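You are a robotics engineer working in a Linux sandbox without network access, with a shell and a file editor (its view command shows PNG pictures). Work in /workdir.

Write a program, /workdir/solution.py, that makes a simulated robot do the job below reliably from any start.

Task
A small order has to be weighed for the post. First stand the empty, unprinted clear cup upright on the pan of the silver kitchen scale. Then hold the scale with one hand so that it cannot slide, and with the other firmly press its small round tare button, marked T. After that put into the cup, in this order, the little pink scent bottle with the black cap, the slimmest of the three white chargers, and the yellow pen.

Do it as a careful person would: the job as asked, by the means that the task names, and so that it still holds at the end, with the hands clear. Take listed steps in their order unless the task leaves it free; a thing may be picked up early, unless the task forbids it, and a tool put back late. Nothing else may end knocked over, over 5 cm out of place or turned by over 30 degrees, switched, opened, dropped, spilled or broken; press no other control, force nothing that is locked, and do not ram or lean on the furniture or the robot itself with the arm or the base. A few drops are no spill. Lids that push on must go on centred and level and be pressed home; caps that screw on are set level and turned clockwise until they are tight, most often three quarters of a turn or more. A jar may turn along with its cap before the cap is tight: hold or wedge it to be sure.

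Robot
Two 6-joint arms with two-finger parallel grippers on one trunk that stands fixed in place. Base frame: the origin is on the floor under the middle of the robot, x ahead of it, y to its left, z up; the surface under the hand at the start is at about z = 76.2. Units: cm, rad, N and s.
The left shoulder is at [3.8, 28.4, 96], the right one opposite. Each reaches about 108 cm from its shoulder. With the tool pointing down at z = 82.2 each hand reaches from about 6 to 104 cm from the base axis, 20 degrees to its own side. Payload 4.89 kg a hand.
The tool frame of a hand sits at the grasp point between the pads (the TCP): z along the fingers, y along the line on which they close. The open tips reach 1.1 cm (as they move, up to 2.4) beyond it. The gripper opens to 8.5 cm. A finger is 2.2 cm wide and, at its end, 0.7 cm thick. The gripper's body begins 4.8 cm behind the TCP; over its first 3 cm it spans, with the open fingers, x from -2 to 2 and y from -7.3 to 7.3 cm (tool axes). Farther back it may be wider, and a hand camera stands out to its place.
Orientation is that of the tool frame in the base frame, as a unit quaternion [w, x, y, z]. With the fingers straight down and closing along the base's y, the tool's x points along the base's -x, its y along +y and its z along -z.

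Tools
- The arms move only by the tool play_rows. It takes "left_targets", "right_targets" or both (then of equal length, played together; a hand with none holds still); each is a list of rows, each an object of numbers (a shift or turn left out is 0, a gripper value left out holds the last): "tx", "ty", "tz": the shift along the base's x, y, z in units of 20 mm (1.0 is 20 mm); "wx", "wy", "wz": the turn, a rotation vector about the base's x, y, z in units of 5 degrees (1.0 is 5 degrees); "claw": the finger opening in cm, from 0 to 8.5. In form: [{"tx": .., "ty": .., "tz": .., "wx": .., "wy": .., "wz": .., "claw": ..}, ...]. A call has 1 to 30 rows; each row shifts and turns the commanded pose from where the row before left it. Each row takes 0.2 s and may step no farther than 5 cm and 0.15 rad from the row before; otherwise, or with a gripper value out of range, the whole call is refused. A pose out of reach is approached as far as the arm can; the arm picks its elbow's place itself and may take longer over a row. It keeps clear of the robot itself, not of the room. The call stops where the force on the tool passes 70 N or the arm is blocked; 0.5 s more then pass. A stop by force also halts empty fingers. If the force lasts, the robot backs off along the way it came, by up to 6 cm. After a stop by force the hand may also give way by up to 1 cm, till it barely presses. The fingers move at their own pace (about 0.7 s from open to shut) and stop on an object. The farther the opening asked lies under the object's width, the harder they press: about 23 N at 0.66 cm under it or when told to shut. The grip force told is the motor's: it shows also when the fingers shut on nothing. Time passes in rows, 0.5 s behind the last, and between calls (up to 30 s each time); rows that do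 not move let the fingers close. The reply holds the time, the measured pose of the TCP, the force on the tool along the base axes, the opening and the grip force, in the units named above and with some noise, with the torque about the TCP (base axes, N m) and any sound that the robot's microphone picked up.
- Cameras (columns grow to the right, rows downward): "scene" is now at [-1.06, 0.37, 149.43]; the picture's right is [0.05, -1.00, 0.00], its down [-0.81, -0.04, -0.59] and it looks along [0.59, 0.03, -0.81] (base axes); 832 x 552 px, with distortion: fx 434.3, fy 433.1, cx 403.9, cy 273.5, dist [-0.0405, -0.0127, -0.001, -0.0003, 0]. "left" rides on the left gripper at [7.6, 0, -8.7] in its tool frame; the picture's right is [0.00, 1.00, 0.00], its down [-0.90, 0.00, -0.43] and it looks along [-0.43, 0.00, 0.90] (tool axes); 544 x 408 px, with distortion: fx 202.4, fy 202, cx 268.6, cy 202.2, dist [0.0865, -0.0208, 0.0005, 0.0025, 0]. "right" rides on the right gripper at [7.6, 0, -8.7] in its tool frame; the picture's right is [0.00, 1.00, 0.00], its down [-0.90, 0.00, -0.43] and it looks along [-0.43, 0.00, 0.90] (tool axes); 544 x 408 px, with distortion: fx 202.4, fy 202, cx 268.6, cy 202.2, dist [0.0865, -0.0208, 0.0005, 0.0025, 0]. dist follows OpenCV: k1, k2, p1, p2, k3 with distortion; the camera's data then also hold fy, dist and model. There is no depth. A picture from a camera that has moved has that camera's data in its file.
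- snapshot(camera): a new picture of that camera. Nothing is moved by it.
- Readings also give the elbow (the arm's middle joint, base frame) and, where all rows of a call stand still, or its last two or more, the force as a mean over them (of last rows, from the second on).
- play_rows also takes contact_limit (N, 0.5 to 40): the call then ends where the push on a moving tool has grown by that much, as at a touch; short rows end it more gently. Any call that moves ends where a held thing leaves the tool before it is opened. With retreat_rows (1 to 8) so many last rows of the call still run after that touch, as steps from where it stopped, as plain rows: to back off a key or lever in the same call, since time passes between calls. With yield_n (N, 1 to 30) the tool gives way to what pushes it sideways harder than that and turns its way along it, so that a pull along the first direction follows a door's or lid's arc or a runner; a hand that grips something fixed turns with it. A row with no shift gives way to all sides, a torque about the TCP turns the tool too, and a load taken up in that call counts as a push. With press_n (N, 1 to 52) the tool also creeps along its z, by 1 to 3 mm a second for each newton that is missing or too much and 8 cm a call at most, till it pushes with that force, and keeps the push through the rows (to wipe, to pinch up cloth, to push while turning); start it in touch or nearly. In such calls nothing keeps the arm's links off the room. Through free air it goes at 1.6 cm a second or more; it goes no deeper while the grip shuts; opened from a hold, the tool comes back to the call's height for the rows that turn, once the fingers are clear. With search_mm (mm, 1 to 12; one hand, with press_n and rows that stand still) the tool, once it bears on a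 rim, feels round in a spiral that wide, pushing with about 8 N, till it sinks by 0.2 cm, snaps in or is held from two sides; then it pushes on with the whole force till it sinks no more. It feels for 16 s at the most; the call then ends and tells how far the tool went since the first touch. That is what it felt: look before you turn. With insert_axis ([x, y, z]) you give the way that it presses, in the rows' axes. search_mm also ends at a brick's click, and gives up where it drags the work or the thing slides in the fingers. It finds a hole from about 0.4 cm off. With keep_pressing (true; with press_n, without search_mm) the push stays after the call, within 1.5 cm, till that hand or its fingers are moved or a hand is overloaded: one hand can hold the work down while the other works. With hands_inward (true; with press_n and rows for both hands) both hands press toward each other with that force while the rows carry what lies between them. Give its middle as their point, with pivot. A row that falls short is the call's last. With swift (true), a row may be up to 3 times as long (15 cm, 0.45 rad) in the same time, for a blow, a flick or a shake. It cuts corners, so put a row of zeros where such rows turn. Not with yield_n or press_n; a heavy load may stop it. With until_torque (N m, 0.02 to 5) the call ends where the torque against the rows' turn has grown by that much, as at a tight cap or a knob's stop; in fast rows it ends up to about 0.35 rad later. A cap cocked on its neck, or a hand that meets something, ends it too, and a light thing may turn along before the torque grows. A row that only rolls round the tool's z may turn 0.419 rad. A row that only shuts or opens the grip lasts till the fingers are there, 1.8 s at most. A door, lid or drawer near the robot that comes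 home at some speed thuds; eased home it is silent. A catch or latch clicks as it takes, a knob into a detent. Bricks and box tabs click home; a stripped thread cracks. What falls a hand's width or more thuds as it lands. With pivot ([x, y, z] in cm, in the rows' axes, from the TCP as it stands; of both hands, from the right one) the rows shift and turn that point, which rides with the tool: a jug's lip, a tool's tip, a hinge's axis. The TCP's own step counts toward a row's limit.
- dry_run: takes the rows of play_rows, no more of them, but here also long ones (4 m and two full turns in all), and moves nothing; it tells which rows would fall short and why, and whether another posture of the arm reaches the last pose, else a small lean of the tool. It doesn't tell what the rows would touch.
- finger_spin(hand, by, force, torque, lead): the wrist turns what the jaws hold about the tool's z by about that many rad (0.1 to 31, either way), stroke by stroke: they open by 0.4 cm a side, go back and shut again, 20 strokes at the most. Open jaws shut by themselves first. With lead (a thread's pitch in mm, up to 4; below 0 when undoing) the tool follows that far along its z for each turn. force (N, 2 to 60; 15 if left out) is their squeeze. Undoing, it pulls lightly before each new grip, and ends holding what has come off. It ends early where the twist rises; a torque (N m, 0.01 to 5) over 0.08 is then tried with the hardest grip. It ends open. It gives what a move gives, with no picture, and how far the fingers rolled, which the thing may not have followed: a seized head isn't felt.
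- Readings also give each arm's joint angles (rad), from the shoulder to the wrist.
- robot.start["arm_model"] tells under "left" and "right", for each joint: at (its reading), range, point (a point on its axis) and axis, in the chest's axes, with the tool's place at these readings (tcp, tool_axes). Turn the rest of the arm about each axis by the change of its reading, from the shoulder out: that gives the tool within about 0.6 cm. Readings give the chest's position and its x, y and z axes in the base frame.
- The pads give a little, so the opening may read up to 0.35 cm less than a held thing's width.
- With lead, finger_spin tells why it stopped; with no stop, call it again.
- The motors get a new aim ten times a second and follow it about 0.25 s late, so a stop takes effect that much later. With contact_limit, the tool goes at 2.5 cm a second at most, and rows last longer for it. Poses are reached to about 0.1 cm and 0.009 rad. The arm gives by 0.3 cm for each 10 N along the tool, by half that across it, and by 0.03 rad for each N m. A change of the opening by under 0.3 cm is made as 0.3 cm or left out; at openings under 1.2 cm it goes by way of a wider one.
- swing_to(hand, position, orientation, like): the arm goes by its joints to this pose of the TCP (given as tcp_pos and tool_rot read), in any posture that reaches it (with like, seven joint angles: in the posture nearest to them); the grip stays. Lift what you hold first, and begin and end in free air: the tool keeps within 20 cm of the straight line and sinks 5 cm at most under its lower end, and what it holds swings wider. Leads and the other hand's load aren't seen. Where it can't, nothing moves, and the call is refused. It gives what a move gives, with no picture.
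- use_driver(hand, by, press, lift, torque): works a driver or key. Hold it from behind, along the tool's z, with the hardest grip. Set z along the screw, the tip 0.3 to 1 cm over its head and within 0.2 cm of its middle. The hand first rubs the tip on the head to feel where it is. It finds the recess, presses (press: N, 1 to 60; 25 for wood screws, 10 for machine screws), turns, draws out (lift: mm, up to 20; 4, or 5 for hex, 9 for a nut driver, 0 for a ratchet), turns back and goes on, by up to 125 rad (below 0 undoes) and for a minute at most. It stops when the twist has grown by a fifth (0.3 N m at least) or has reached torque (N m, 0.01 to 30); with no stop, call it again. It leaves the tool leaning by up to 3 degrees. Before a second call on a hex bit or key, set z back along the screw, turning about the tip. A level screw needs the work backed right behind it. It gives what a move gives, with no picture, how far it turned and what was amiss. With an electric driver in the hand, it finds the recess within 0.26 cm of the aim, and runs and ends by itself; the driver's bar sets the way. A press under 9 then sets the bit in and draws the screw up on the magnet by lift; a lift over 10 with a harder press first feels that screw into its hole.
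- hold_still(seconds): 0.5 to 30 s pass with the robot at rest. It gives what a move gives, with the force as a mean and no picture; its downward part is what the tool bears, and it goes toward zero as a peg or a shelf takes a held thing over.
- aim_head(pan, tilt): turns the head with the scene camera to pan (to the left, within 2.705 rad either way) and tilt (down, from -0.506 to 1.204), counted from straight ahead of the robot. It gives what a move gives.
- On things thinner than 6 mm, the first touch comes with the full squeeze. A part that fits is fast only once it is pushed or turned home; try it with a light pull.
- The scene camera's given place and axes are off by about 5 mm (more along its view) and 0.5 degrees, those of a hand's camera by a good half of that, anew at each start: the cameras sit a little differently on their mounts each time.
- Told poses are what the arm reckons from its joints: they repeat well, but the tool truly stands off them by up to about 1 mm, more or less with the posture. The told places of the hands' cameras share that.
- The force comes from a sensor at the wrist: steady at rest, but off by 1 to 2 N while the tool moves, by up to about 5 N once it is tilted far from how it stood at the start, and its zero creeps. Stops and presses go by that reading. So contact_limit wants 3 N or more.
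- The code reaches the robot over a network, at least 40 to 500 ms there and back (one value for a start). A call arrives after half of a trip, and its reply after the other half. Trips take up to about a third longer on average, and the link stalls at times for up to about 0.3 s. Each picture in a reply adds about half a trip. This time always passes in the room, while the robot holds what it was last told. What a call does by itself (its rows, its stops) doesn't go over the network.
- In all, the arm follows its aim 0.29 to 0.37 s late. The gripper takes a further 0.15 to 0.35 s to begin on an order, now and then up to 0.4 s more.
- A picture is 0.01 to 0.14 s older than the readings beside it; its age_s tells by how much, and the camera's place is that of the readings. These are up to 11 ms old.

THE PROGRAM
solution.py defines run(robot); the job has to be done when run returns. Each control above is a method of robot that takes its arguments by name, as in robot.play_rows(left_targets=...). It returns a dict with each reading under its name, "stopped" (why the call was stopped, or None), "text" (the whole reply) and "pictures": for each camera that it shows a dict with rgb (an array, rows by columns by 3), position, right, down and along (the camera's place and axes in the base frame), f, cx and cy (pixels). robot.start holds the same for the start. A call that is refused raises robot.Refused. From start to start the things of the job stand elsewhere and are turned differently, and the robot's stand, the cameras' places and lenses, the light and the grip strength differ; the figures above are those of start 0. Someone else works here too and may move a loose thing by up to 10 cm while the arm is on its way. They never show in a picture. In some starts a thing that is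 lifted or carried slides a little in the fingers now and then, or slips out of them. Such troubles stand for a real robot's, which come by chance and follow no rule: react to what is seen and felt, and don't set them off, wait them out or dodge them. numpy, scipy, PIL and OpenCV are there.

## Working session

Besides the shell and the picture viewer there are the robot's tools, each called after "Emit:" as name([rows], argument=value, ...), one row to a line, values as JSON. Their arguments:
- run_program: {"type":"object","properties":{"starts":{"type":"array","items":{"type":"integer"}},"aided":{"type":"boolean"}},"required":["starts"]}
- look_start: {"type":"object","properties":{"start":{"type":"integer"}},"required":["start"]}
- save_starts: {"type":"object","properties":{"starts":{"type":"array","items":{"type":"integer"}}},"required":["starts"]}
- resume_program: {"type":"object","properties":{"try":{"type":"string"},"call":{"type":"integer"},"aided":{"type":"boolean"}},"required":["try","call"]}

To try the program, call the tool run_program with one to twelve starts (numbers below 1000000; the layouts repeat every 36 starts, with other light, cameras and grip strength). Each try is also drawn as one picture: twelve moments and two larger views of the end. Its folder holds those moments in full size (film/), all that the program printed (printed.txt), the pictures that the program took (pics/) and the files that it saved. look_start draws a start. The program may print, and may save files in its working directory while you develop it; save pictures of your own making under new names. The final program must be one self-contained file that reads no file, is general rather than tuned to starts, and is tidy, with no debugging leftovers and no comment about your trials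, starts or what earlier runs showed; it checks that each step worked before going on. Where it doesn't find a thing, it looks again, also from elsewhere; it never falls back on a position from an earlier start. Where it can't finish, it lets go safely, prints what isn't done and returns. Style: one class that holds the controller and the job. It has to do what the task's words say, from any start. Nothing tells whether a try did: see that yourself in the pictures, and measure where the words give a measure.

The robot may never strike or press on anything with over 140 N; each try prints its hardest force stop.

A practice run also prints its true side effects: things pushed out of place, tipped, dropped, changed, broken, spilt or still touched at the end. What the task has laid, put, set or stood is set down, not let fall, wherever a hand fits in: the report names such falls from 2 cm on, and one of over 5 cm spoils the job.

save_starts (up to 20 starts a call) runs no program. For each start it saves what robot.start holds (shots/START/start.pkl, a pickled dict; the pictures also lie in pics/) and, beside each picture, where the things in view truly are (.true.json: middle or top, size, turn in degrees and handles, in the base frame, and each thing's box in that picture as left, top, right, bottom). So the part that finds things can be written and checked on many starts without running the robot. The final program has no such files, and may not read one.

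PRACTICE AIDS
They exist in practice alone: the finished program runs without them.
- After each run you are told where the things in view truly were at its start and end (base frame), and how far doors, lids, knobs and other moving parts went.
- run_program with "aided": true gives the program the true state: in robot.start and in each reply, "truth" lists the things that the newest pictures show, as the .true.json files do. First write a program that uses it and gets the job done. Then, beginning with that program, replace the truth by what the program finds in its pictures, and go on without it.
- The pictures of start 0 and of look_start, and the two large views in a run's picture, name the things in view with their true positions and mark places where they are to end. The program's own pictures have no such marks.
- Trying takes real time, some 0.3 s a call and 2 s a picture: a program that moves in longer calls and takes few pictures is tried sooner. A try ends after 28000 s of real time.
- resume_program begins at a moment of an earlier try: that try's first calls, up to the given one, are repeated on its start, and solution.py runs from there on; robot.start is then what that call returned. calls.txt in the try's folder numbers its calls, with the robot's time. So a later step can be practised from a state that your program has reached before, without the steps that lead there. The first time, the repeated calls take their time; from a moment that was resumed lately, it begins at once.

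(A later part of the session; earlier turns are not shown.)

View /workdir/runs/013_start0/film.png

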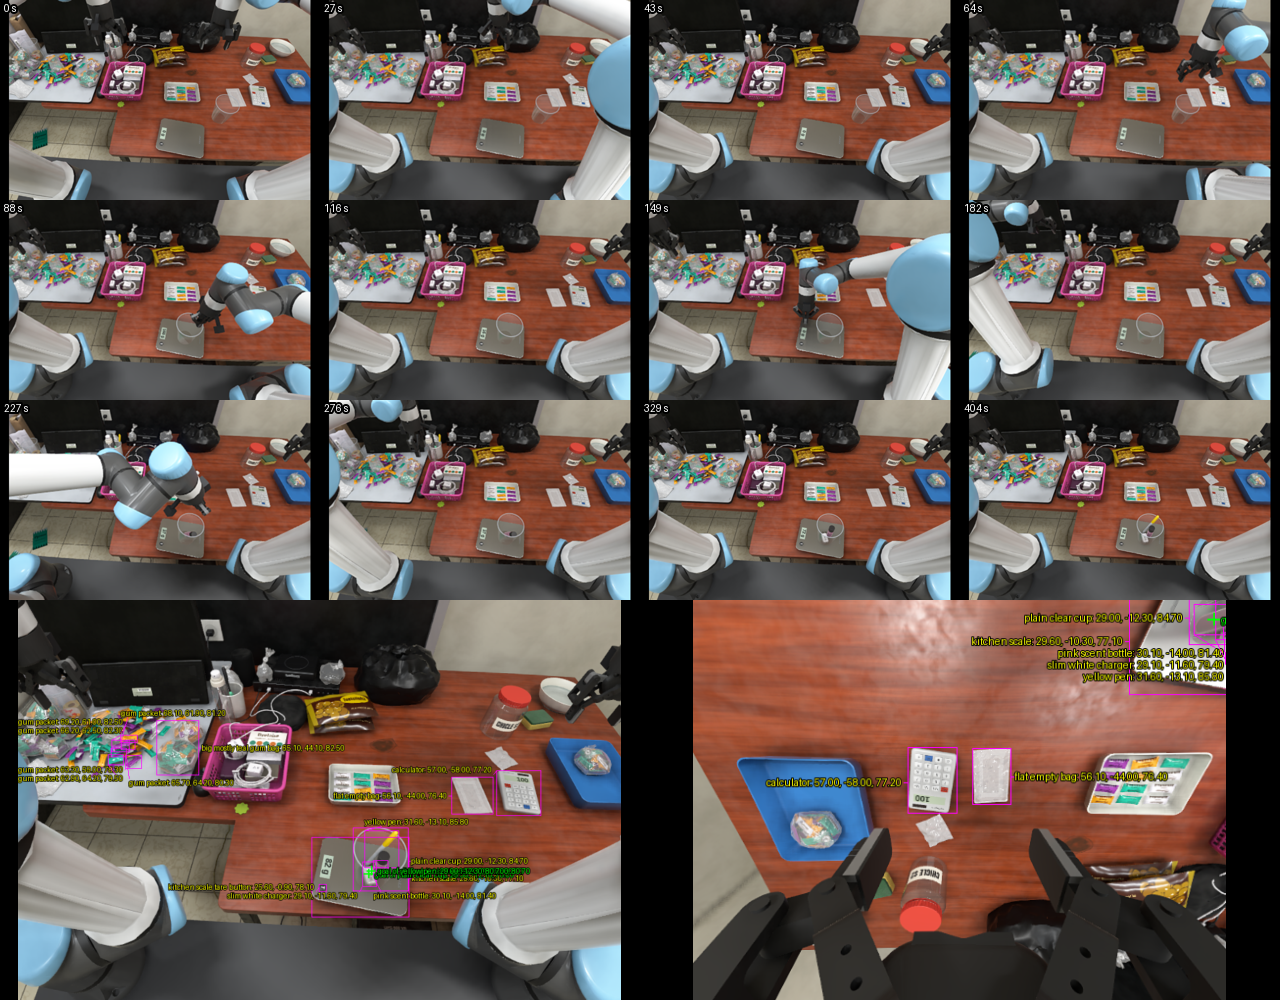

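```bash
cd /workdir && grep -v "snap " runs/013_start17/log.txt | cut -c1-250 | grep -v "^go" | head -70; echo ======; grep -v "snap " runs/013_start4/log.txt | cut -c1-250 | sed -n '/STEP put the yellow/,$p' | grep -v "^go r" | head -150
```

```text
STEP look the table over
mount left [0.2 0.33 0.53 -0.03 0.37 0.23]
mount right [-0.37 0.09 -0.17 0.11 -0.23 0.08]
STEP stand the cup on the scale
DETECT scale 1 0.98 [74.71 -18.63 78.0] [-0.79 0.62 0.0] | 0.58 [101.93 -10.56 78.0] [-0.66 -0.75 -0.0] | 0.44 [85.65 19.09 78.0] [-0.47 0.88 0.0]
DETECT scale 3 0.98 [73.28 -18.03 78.0] [-0.78 0.63 0.0] | 0.32 [65.71 -25.41 78.0] [-0.55 0.84 0.0]
DETECT clear cup 1 0.76 [96.5 -48.34 91.35]  | 0.33 [42.24 -51.42 91.35]  | 0.30 [26.04 -18.48 91.35] 
DETECT clear cup 3 0.82 [96.5 -48.78 89.68]  | 0.23 [84.6 -60.82 91.38]  | 0.18 [91.56 -62.39 89.55] 
TRACK clear cup 0.06 0.83 [96.48 -48.73 89.68]
TRACK clear cup 0.07 0.81 [96.47 -48.79 89.68]
grip right 0 0.35 18.7 [-0.3, 0.6, -0.2]
DETECT scale 1 0.48 [69.8 -18.4 78.0] [-0.63 -0.77 -0.0] | 0.42 [70.16 -21.84 78.0] [-0.77 0.64 0.0] | 0.37 [73.39 -19.81 78.0] [0.45 0.89 0.0]
TRACK scale 0.04 0.75 [73.26 -18.01 78.0]
grip right 2.95 3.01 0.0 [0.0, 0.2, -0.3]
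      TRUTH plain clear cup [96.5 -48.7 82.9] -> [72.2 -19.4 84.7] 150.0 0
DETECT scale 3 0.88 [73.3 -18.02 78.0] [-0.78 0.63 0.0] | 0.51 [68.52 -23.99 78.0] [-0.78 0.62 0.0] | 0.49 [99.79 -10.47 78.0] [-0.6 -0.8 -0.0]
DETECT clear cup 3 0.64 [72.09 -19.47 91.58]  | 0.15 [80.22 -14.88 91.47]  | 0.14 [67.94 -17.85 89.6] 
STEP tare the scale
DETECT scale 3 0.88 [73.3 -18.02 78.0] [-0.78 0.63 0.0] | 0.51 [68.52 -23.77 78.0] [-0.76 0.64 0.0] | 0.50 [100.82 -9.85 78.0] [-0.7 -0.71 -0.0]
DETECT clear cup 3 0.64 [72.21 -19.44 91.51]  | 0.15 [80.29 -14.82 91.3]  | 0.14 [67.9 -17.67 91.14] 
DETECT scale 1 0.68 [73.66 -17.37 78.0] [-0.78 0.63 0.0] | 0.37 [68.36 -17.36 78.0] [0.17 0.99 0.0] | 0.29 [62.36 -16.3 78.0] [0.09 1.0 0.0]
TRACK scale 0.16 0.81 [73.21 -17.92 78.0]
DETECT scale 1 0.75 [73.33 -18.21 78.0] [-0.78 0.63 0.0] | 0.29 [81.62 -15.05 78.0] [0.15 0.99 0.0] | 0.16 [72.24 -11.39 78.0] [-0.94 -0.35 -0.0]
TRACK scale 0.34 0.75 [73.33 -18.21 78.0]
DETECT scale 3 0.88 [73.31 -18.05 78.0] [-0.78 0.63 0.0] | 0.52 [69.26 -22.99 78.0] [-0.77 0.63 0.0] | 0.50 [100.83 -9.85 78.0] [0.71 0.71 0.0]
DETECT clear cup 3 0.64 [72.17 -19.46 91.53]  | 0.14 [67.85 -17.87 91.17]  | 0.13 [79.73 -14.89 91.39] 
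DISPLAY max 0.45 width 2.75 diff 
STEP put the pink scent bottle into the cup
DETECT pink scent bottle 12 0.85 [82.2 42.76 79.3] [0.0 -0.01 1.0] | 0.51 [83.61 45.28 76.93] [-0.05 -0.03 1.0] | 0.32 [76.32 20.31 78.17] [-0.74 -0.34 0.58] | 0.27 [73.16 19.0 80.53] [0.97 0.17 -0.17]
DETECT pink scent bottle 3 0.87 [82.24 42.77 79.29] [0.0 -0.0 1.0]
RELEASE pink scent bottle [1.03 -0.6 -1.71] z [0.43 -0.25 -0.87] spot [1.3 -0.75] fall 2.86
GRASP pink scent bottle 0.87 [82.24 42.77 79.29] [0.0 -0.0 1.0] -> [81.5 43.28 84.62] z [0.47 -0.32 -0.82] y [0.57 0.82 0.0] w 2.5 cost 0.45
HOVER 0.75 [82.29 42.79 79.33]
grip left 0 2.56 23.0 [-0.5, 0.0, 1.1]
RELEASE pink scent bottle [1.0 -0.53 -1.58] z [0.43 -0.25 -0.87] spot [1.3 -0.75] fall 3.06
TRACK clear cup 0.14 0.43 [72.23 -19.34 91.53]
grip left 3.36 3.36 0.0 [-0.3, 0.3, 1.5]
      TRUTH pink scent bottle [82.2 42.9 79.2] -> [72.1 -19.9 81.5] -31.0 32
DETECT scale 3 0.88 [73.32 -18.04 78.0] [-0.78 0.63 0.0] | 0.53 [69.33 -22.89 78.0] [-0.77 0.64 0.0] | 0.50 [100.88 -9.92 78.0] [-0.71 -0.71 -0.0]
DETECT clear cup 3 0.66 [72.32 -19.67 91.49]  | 0.14 [64.31 -22.52 89.66]  | 0.14 [80.27 -15.03 91.22] 
DISPLAY max 0.4 width 3.95 diff 0.65
DETECT pink scent bottle 3 0.23 [74.43 -20.06 76.43] [-0.48 -0.14 0.86] | 0.13 [85.92 -15.57 79.62] [-0.25 0.78 0.58] | 0.10 [83.08 -16.9 82.74] [0.52 0.83 -0.18]
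STEP put the slim white charger into the cup
DETECT slim white charger 15 0.62 [102.74 -6.31 78.13] [-0.59 0.81 -0.0] | 0.61 [107.23 -10.8 78.1] [-0.59 0.81 0.0] | 0.60 [105.15 -8.42 77.88] [0.81 -0.58 0.01] | 0.53 [72.8 61.73 77.83] [-0.68 0.74 -0.02] | 0.42 [105.67 47.52 85.8] [0.87 0.49 -0.0
DETECT slim white charger 3 0.61 [107.37 -10.41 77.75] [-0.56 0.83 0.01] | 0.60 [102.67 -7.06 78.71] [0.63 -0.78 -0.03]
DETECT slim white charger 3 0.63 [103.32 -7.38 78.29] [0.6 -0.8 -0.06] | 0.61 [101.92 -8.95 80.19] [-0.59 0.81 0.01] | 0.44 [107.55 -9.68 77.33] [0.75 -0.66 0.0]
DETECT slim white charger 3 0.65 [102.36 -6.34 78.78] [0.64 -0.77 0.02] | 0.64 [104.13 -7.55 77.86] [0.74 -0.67 0.01] | 0.64 [106.78 -10.05 77.68] [-0.58 0.81 -0.0]
DETECT slim white charger 3 0.61 [102.79 -6.19 77.95] [-0.56 0.83 0.0] | 0.60 [103.21 -8.15 79.17] [-0.8 0.6 -0.0] | 0.60 [107.49 -10.61 77.7] [0.75 -0.66 0.0]
DETECT slim white charger 3 0.64 [107.28 -10.27 77.7] [0.78 -0.63 -0.0] | 0.63 [103.15 -8.08 78.9] [0.57 -0.82 -0.0] | 0.61 [104.14 -10.48 80.01] [0.81 -0.59 0.02]
TROUBLE RuntimeError('the slim white charger cannot be grasped where it is')
STEP put the slim white charger into the cup
DETECT slim white charger 3 0.61 [103.1 -6.25 77.76] [-0.57 0.82 -0.0] | 0.61 [106.65 -10.25 78.2] [-0.58 0.81 0.0]
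DETECT slim white charger 3 0.67 [107.02 -13.01 79.65] [-0.55 0.84 0.0] | 0.64 [106.87 -10.91 78.43] [0.75 -0.66 0.0] | 0.62 [104.4 -9.9 79.4] [0.82 -0.57 0.0]
DETECT slim white charger 3 0.63 [102.13 -5.98 78.58] [-0.6 0.8 -0.02] | 0.61 [105.93 -9.06 77.27] [-0.65 0.76 -0.02]
DETECT slim white charger 18 0.67 [107.93 -11.98 78.29] [-0.5 0.86 -0.0] | 0.63 [102.56 -6.23 78.2] [-0.55 0.84 0.0] | 0.62 [104.88 -8.39 78.05] [0.82 -0.57 -0.0] | 0.54 [102.8 -19.05 78.1] [-0.71 -0.71 0.01] | 0.42 [105.67 47.52 85.8] [0.87 0.49 -0.
DETECT slim white charger 3 0.60 [104.04 -6.86 77.31] [-0.79 0.62 -0.0] | 0.59 [102.26 -5.57 77.9] [-0.61 0.79 0.03]
DETECT slim white charger 3 0.70 [107.4 -12.51 79.04] [-0.51 0.86 0.0] | 0.65 [107.17 -10.46 77.92] [0.75 -0.66 0.0] | 0.62 [102.82 -5.95 77.84] [-0.54 0.84 0.02]
TROUBLE RuntimeError('the slim white charger cannot be grasped where it is')
STEP put the slim white charger into the cup
DETECT slim white charger 3 0.61 [103.55 -7.21 78.05] [0.59 -0.81 -0.0] | 0.60 [104.74 -8.97 78.69] [0.8 -0.6 0.02]
DETECT slim white charger 3 0.69 [107.6 -12.23 78.73] [-0.49 0.87 0.0] | 0.63 [103.51 -7.51 78.3] [0.57 -0.82 -0.01]
DETECT slim white charger 3 0.64 [102.66 -6.44 78.47] [-0.61 0.8 -0.01] | 0.62 [105.96 -9.38 77.76] [-0.65 0.76 -0.01] | 0.47 [122.67 -29.23 77.09] [-0.7 0.72 -0.01]
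DETECT slim white charger 21 0.67 [108.01 -11.82 78.14] [-0.51 0.86 -0.0] | 0.63 [102.85 -9.06 79.86] [0.6 -0.8 -0.01] | 0.63 [105.91 -11.74 79.74] [-0.57 0.82 -0.0] | 0.62 [102.73 -6.02 77.93] [-0.53 0.85 0.0] | 0.42 [105.67 47.52 85.8] [0.87 0.49 -
DETECT slim white charger 3 0.61 [106.68 -11.1 78.88] [0.7 -0.71 0.01] | 0.61 [103.2 -7.21 78.37] [-0.78 0.63 0.0] | 0.58 [105.16 -9.44 78.61] [-0.81 0.58 -0.0]
DETECT slim white charger 3 0.64 [106.43 -11.34 78.94] [-0.54 0.84 -0.0] | 0.63 [102.15 -7.86 79.39] [-0.58 0.82 0.02] | 0.62 [103.99 -6.33 77.26] [0.57 -0.82 -0.02]
DETECT slim white charger 3 0.64 [102.44 -6.43 78.74] [0.63 -0.78 0.01] | 0.64 [106.08 -9.57 77.99] [-0.59 0.8 -0.0]
TROUBLE RuntimeError('the slim white charger cannot be grasped where it is')
STEP put the slim white charger into the cup
DETECT slim white charger 3 0.61 [103.48 -7.07 77.96] [0.6 -0.8 -0.0]
DETECT slim white charger 3 0.68 [107.66 -12.2 78.63] [-0.49 0.87 0.0] | 0.63 [103.22 -7.91 78.72] [0.58 -0.81 -0.01]
======
STEP put the yellow pen into the cup
      TRUTH pink scent bottle [42.4 -24.0 81.4] -> [42.6 -24.5 81.4] -57.0 0
      TRUTH slim white charger [64.7 24.1 79.6] -> [41.1 -22.2 79.4] -159.0 0
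DETECT yellow pen 18 0.36 [90.89 -13.28 86.12] [0.23 -0.96 -0.16] | 0.32 [84.56 -1.15 78.84] [-0.2 0.2 0.96] | 0.31 [87.75 -2.7 76.4] [-0.55 0.83 0.11] | 0.27 [91.41 -15.41 85.85] [0.11 -0.99 0.05] | 0.26 [95.74 -8.88 84.54] [-0.6 -0.46 0.66] | 0.25 
DETECT yellow pen 3 0.60 [84.91 -1.83 83.87] [0.95 0.31 0.03] | 0.57 [87.05 -0.93 83.52] [0.93 0.35 -0.07] | 0.29 [94.32 -3.85 84.34] [-0.6 -0.43 0.67]
DETECT yellow pen 3 0.54 [84.13 -1.8 83.35] [-0.89 -0.43 0.16] | 0.39 [91.87 0.16 83.89] [0.87 -0.14 0.48]
DETECT yellow pen 3 0.30 [94.16 -6.26 85.34] [-0.64 -0.4 0.66] | 0.26 [93.27 -2.9 85.14] [-0.62 -0.44 0.65]
DETECT yellow pen 3 0.56 [86.65 -1.36 84.02] [0.83 0.29 0.48] | 0.31 [95.17 -2.09 83.41] [-0.64 -0.48 0.6]
DETECT yellow pen 3 0.51 [84.15 -1.79 83.35] [-0.89 -0.43 0.15]
DETECT yellow pen 3 0.30 [94.34 -6.24 85.18] [-0.6 -0.45 0.66] | 0.28 [97.6 -8.66 82.9] [-0.7 -0.34 0.63]
DETECT yellow pen 3 0.62 [83.23 -1.92 81.76] [-0.32 -0.15 0.94] | 0.56 [87.08 -1.04 82.93] [0.87 0.34 0.36] | 0.33 [96.58 -6.9 84.12] [-0.16 -0.99 -0.02]
TROUBLE RuntimeError('the yellow pen has moved')
STEP put the yellow pen into the cup
DETECT yellow pen 3 0.57 [86.79 -1.3 83.94] [0.85 0.29 0.44] | 0.31 [95.86 -6.7 84.22] [-0.59 -0.56 0.58] | 0.31 [94.37 -2.15 83.96] [-0.66 -0.38 0.64]
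DETECT yellow pen 3 0.56 [84.07 -1.67 83.13] [-0.88 -0.45 0.18]
DETECT yellow pen 3 0.30 [93.75 -5.9 85.65] [-0.64 -0.38 0.67] | 0.26 [92.72 -2.81 85.69] [-0.8 0.16 0.57]
DETECT yellow pen 21 0.55 [83.77 -1.65 81.58] [-0.23 -0.09 0.97] | 0.32 [91.07 -13.12 85.92] [-0.04 -0.99 0.15] | 0.29 [95.1 -7.84 85.0] [-0.62 -0.55 0.55] | 0.28 [94.1 -4.89 84.95] [-0.6 -0.55 0.58] | 0.27 [92.53 -17.78 85.2] [-0.6 0.7 0.39]
DETECT yellow pen 3 0.57 [85.83 -1.71 84.48] [0.5 0.1 0.86] | 0.57 [83.83 -1.98 83.28] [-0.07 -0.12 0.99]
DETECT yellow pen 3 0.51 [84.14 -1.64 83.12] [-0.89 -0.44 0.16]
DETECT yellow pen 3 0.29 [93.59 -5.92 85.8] [-0.65 -0.37 0.67] | 0.29 [96.21 -9.19 84.17] [-0.67 -0.33 0.67]
DETECT yellow pen 3 0.58 [84.8 -1.8 83.7] [0.91 0.39 -0.14] | 0.57 [86.92 -0.97 83.5] [0.92 0.37 -0.11] | 0.28 [94.5 -4.29 84.28] [-0.61 -0.43 0.67]
DETECT yellow pen 3 0.50 [84.0 -2.17 83.83] [-0.84 -0.48 0.25] | 0.40 [86.21 -1.36 83.82] [0.59 -0.32 0.74] | 0.36 [91.42 0.86 82.82] [0.97 0.24 0.02]
DETECT yellow pen 3 0.30 [94.47 -6.38 85.11] [-0.64 -0.37 0.67] | 0.29 [94.81 -9.27 85.4] [-0.75 0.13 0.65]
DETECT yellow pen 3 0.63 [87.11 -1.18 84.01] [0.95 0.31 -0.0] | 0.36 [90.03 -0.11 83.61] [0.97 0.22 0.06] | 0.32 [92.7 -11.82 86.66] [0.83 -0.51 0.21]
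TROUBLE RuntimeError('the yellow pen has moved')
STEP put the yellow pen into the cup
DETECT yellow pen 3 0.58 [86.56 -1.25 83.64] [0.6 0.09 0.8] | 0.29 [95.36 -8.68 84.97] [-0.64 -0.45 0.62] | 0.29 [94.66 -5.2 84.62] [-0.63 -0.39 0.67]
DETECT yellow pen 3 0.57 [84.07 -1.88 83.43] [-0.87 -0.45 0.19] | 0.39 [91.57 0.8 82.98] [0.95 0.3 -0.06]
DETECT yellow pen 3 0.30 [93.34 -5.69 85.94] [-0.62 -0.38 0.68] | 0.30 [94.94 -6.91 84.82] [-0.62 -0.47 0.63] | 0.29 [96.72 -8.7 83.61] [-0.77 -0.05 0.64]
DETECT yellow pen 24 0.61 [85.31 -1.7 83.86] [0.94 0.34 -0.06] | 0.31 [89.99 -0.14 83.73] [-0.56 -0.48 0.67] | 0.28 [93.97 -4.52 84.93] [-0.23 -0.88 0.42] | 0.26 [94.46 -8.26 85.63] [-0.69 0.52 0.51] | 0.24 [92.4 -17.48 85.26] [-0.65 0.37 0.66]
DETECT yellow pen 3 0.58 [86.43 -1.23 83.06] [0.47 0.06 0.88] | 0.30 [94.04 -7.29 85.77] [-0.58 -0.55 0.6] | 0.29 [93.08 -2.79 85.11] [-0.63 -0.41 0.66]
DETECT yellow pen 3 0.50 [84.12 -1.66 83.15] [-0.88 -0.44 0.17] | 0.44 [86.2 -0.92 83.12] [-0.89 -0.43 0.17]
DETECT yellow pen 3 0.30 [94.18 -6.33 85.34] [-0.65 -0.36 0.66] | 0.30 [96.4 -9.26 84.01] [-0.67 -0.33 0.67]
DETECT yellow pen 3 0.56 [86.27 -1.58 84.6] [0.62 0.08 0.78] | 0.28 [94.29 -5.1 84.88] [-0.55 -0.51 0.66] | 0.28 [94.71 -8.74 85.56] [-0.63 -0.44 0.64]
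DETECT yellow pen 3 0.55 [84.12 -1.9 83.53] [-0.89 -0.43 0.16] | 0.40 [91.46 0.67 83.13] [0.96 0.29 -0.05]
DETECT yellow pen 3 0.30 [94.56 -6.45 85.06] [-0.65 -0.37 0.67] | 0.26 [91.78 -2.67 86.35] [-0.75 0.31 0.58]
DETECT yellow pen 3 0.63 [86.95 -1.22 84.05] [0.95 0.32 -0.05] | 0.32 [90.73 0.16 83.33] [-0.47 -0.45 0.76] | 0.25 [93.41 -4.81 85.5] [-0.7 0.45 0.55]
TROUBLE RuntimeError('the yellow pen has moved')
STEP put the yellow pen into the cup
DETECT yellow pen 3 0.29 [94.75 -8.24 85.4] [-0.59 -0.53 0.61] | 0.29 [94.66 -5.74 84.79] [-0.53 -0.57 0.63] | 0.29 [94.47 -2.85 84.04] [-0.69 -0.32 0.64]
DETECT yellow pen 27 0.67 [87.46 -1.0 83.87] [0.96 0.22 0.16] | 0.64 [85.41 -1.65 83.88] [0.96 0.25 0.12] | 0.37 [89.59 -0.47 84.13] [0.95 0.3 -0.02] | 0.30 [100.26 -0.46 78.33] [-0.97 -0.19 -0.17] | 0.28 [89.11 -6.34 91.01] [-0.71 0.16 0.69] | 0.25 
DETECT yellow pen 3 0.29 [94.71 -8.42 85.48] [-0.43 -0.73 0.53] | 0.29 [93.72 -4.59 85.23] [-0.7 -0.27 0.66] | 0.28 [95.31 -2.66 83.28] [-0.7 -0.32 0.64]
DETECT yellow pen 3 0.56 [86.43 -1.54 84.5] [0.67 0.16 0.72] | 0.30 [94.86 -7.02 85.04] [-0.47 -0.68 0.56] | 0.29 [93.87 -2.67 84.57] [-0.7 -0.33 0.63]
DETECT yellow pen 3 0.55 [84.14 -1.54 82.97] [-0.88 -0.44 0.17]
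DETECT yellow pen 3 0.30 [94.31 -6.36 85.28] [-0.66 -0.37 0.65] | 0.29 [97.08 -8.54 83.36] [-0.73 -0.29 0.62]
DETECT yellow pen 3 0.58 [86.52 -1.27 83.71] [0.61 0.07 0.79] | 0.29 [90.68 -0.08 83.54] [-0.59 -0.29 0.75] | 0.28 [94.02 -7.28 85.84] [-0.44 -0.68 0.58]
DETECT yellow pen 3 0.54 [84.1 -1.82 83.34] [-0.88 -0.44 0.17] | 0.40 [86.3 -1.11 83.43] [0.94 0.35 -0.04] | 0.35 [90.54 0.22 83.35] [0.97 0.22 0.06]
DETECT yellow pen 3 0.39 [84.03 -1.46 78.23] [-0.53 0.16 0.83] | 0.29 [95.27 -6.53 84.43] [-0.66 -0.37 0.66] | 0.29 [92.71 -5.16 86.33] [-0.65 -0.31 0.69]
go l [54.0 28.0 110.0] [0.17 0.0 -0.98] e0.10 F [0.3 0.5 -0.3] w 8.53 t 733.7 
go l [62.0 8.0 108.0] [0.12 0.17 -0.98] e0.05 F [1.0 0.1 -0.1] w 8.53 t 736.4 
go l [76.0 14.0 113.0] [0.38 0.26 -0.89] e0.07 F [0.8 0.3 -0.2] w 8.53 t 738.3 
go l [74.0 28.0 112.0] [0.43 0.0 -0.9] e0.07 F [1.2 0.9 -0.5] w 8.53 t 740.5 
go l [68.0 42.0 110.0] [0.17 -0.2 -0.97] e0.04 F [0.1 1.1 -0.8] w 8.53 t 743.0 
go l [66.0 28.0 106.0] [0.0 0.0 -1.0] e0.11 F [0.4 0.4 -0.1] w 8.53 t 745.7 
mount left [0.09 0.2 0.5 0.07 -0.08 0.04]
go l [48.0 52.0 112.0] [0.01 -0.0 -1.0] e0.12 F [0.7 0.6 -0.1] w 8.53 t 750.6 
mount right [0.32 0.07 0.66 0.0 0.09 0.12]
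DETECT yellow pen 12 0.69 [98.17 23.64 89.77] [0.01 -0.12 0.99] | 0.38 [80.88 -1.72 84.68] [-0.61 0.44 0.66] | 0.28 [92.87 -17.2 84.32] [-0.68 0.21 0.7] | 0.26 [95.52 -8.87 84.51] [-0.6 -0.47 0.65] | 0.25 [92.05 -13.68 84.56] [-0.66 0.37 0.66]
go l [92.17 21.78 105.0] [0.48 -0.09 -0.87] e0.22 F [0.9 1.2 -0.9] w 8.53 t 780.0 
go l [93.34 27.66 105.0] [0.48 -0.1 -0.87] e0.09 F [0.9 0.9 -1.3] w 8.53 t 782.2 
go l [87.85 25.7 105.0] [0.49 -0.1 -0.87] e0.06 F [1.4 0.8 -0.9] w 8.53 t 783.5 
DETECT yellow pen 3 0.80 [98.06 23.85 89.51] [0.12 -0.19 0.97]
RELEASE yellow pen [-1.04 -1.83 1.25] z [0.45 -0.45 -0.77] spot [-1.82 -1.05] fall 0.0
GRASP yellow pen 0.8 [98.06 23.85 89.51] [0.12 -0.19 0.97] -> [97.05 23.05 90.55] z [0.6 0.48 -0.64] y [-0.45 0.86 0.22] w 1.1 cost 2.25
go l [98.54 20.81 105.0] [0.59 0.48 -0.65] e0.11 F [1.4 -0.4 -0.5] w 3.05 t 793.5 
go l [98.54 20.81 102.24] [0.6 0.48 -0.65] e0.08 F [1.9 -0.3 -0.9] w 3.05 t 794.5 
go l [97.61 22.21 94.93] [0.6 0.48 -0.65] e0.04 F [1.8 0.2 -0.3] w 3.05 t 796.2 
HOVER 0.56 [98.05 23.85 89.51]
go l [97.47 22.4 93.96] [0.6 0.48 -0.65] e0.05 F [1.7 -0.1 -0.3] w 3.05 t 797.6 
go l [97.04 23.05 90.55] [0.59 0.48 -0.65] e0.10 F [1.7 -0.3 -0.6] w 3.05 t 799.8 
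grip left 0 1.08 27.8 [1.4, -0.2, -0.3]
go l [98.63 20.57 103.28] [0.6 0.48 -0.64] e0.03 F [1.4 0.0 -1.0] w 1.08 t 804.4 
RELEASE yellow pen [-1.08 -1.81 1.32] z [0.45 -0.45 -0.77] spot [-1.82 -1.05] fall 0.0
go l [98.62 20.59 106.74] [0.6 0.48 -0.64] e0.03 F [1.8 0.1 -0.7] w 1.08 t 806.0 
go l [51.59 -10.89 109.22] [0.6 0.48 -0.64] e0.08 F [1.2 -0.2 -0.4] w 1.08 t 810.5 
go l [40.57 -24.38 109.22] [0.45 -0.45 -0.77] e0.02 F [0.9 1.6 -1.3] w 1.08 t 814.1 
go l [40.57 -24.38 109.22] [0.46 -0.46 -0.76] e0.08 F [0.8 1.7 -1.3] w 1.08 t 815.0 
TRACK clear cup 0.5 0.61 [41.17 -22.42 91.94]
go l [40.09 -24.23 109.22] [0.46 -0.46 -0.76] e0.06 F [0.9 1.5 -1.3] w 1.08 t 816.3 
go l [40.09 -24.23 93.07] [0.46 -0.46 -0.76] e0.66 F [1.1 1.8 -1.7] w 1.08 t 823.5 touch
grip left 1.88 1.89 0.1 [0.9, 1.2, -2.0]
go l [40.02 -24.28 102.77] [0.46 -0.45 -0.76] e0.06 F [0.4 1.5 -1.8] w 1.89 t 827.2 
go l [40.02 -24.26 105.0] [0.46 -0.45 -0.76] e0.05 F [0.6 1.4 -1.4] w 1.89 t 828.1 
go l [48.0 52.0 112.0] [0.0 -0.01 -1.0] e0.08 F [0.9 -0.1 -0.2] w 8.53 t 832.9 
DETECT scale 3 0.85 [41.36 -20.86 78.0] [-0.96 -0.28 -0.0]
DETECT clear cup 3 0.60 [41.48 -22.57 91.61]  | 0.16 [49.38 -17.22 91.47]  | 0.11 [35.07 -26.39 89.41] 
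DISPLAY max 0.36 width 3.95 diff 0.15
DETECT yellow pen 3 0.84 [41.88 -26.35 90.57] [0.23 -0.29 0.93] | 0.33 [45.24 -30.35 79.34] [-0.12 -0.02 0.99]
STEP draw the hands back
END t 846.9 cpu 315.25
```

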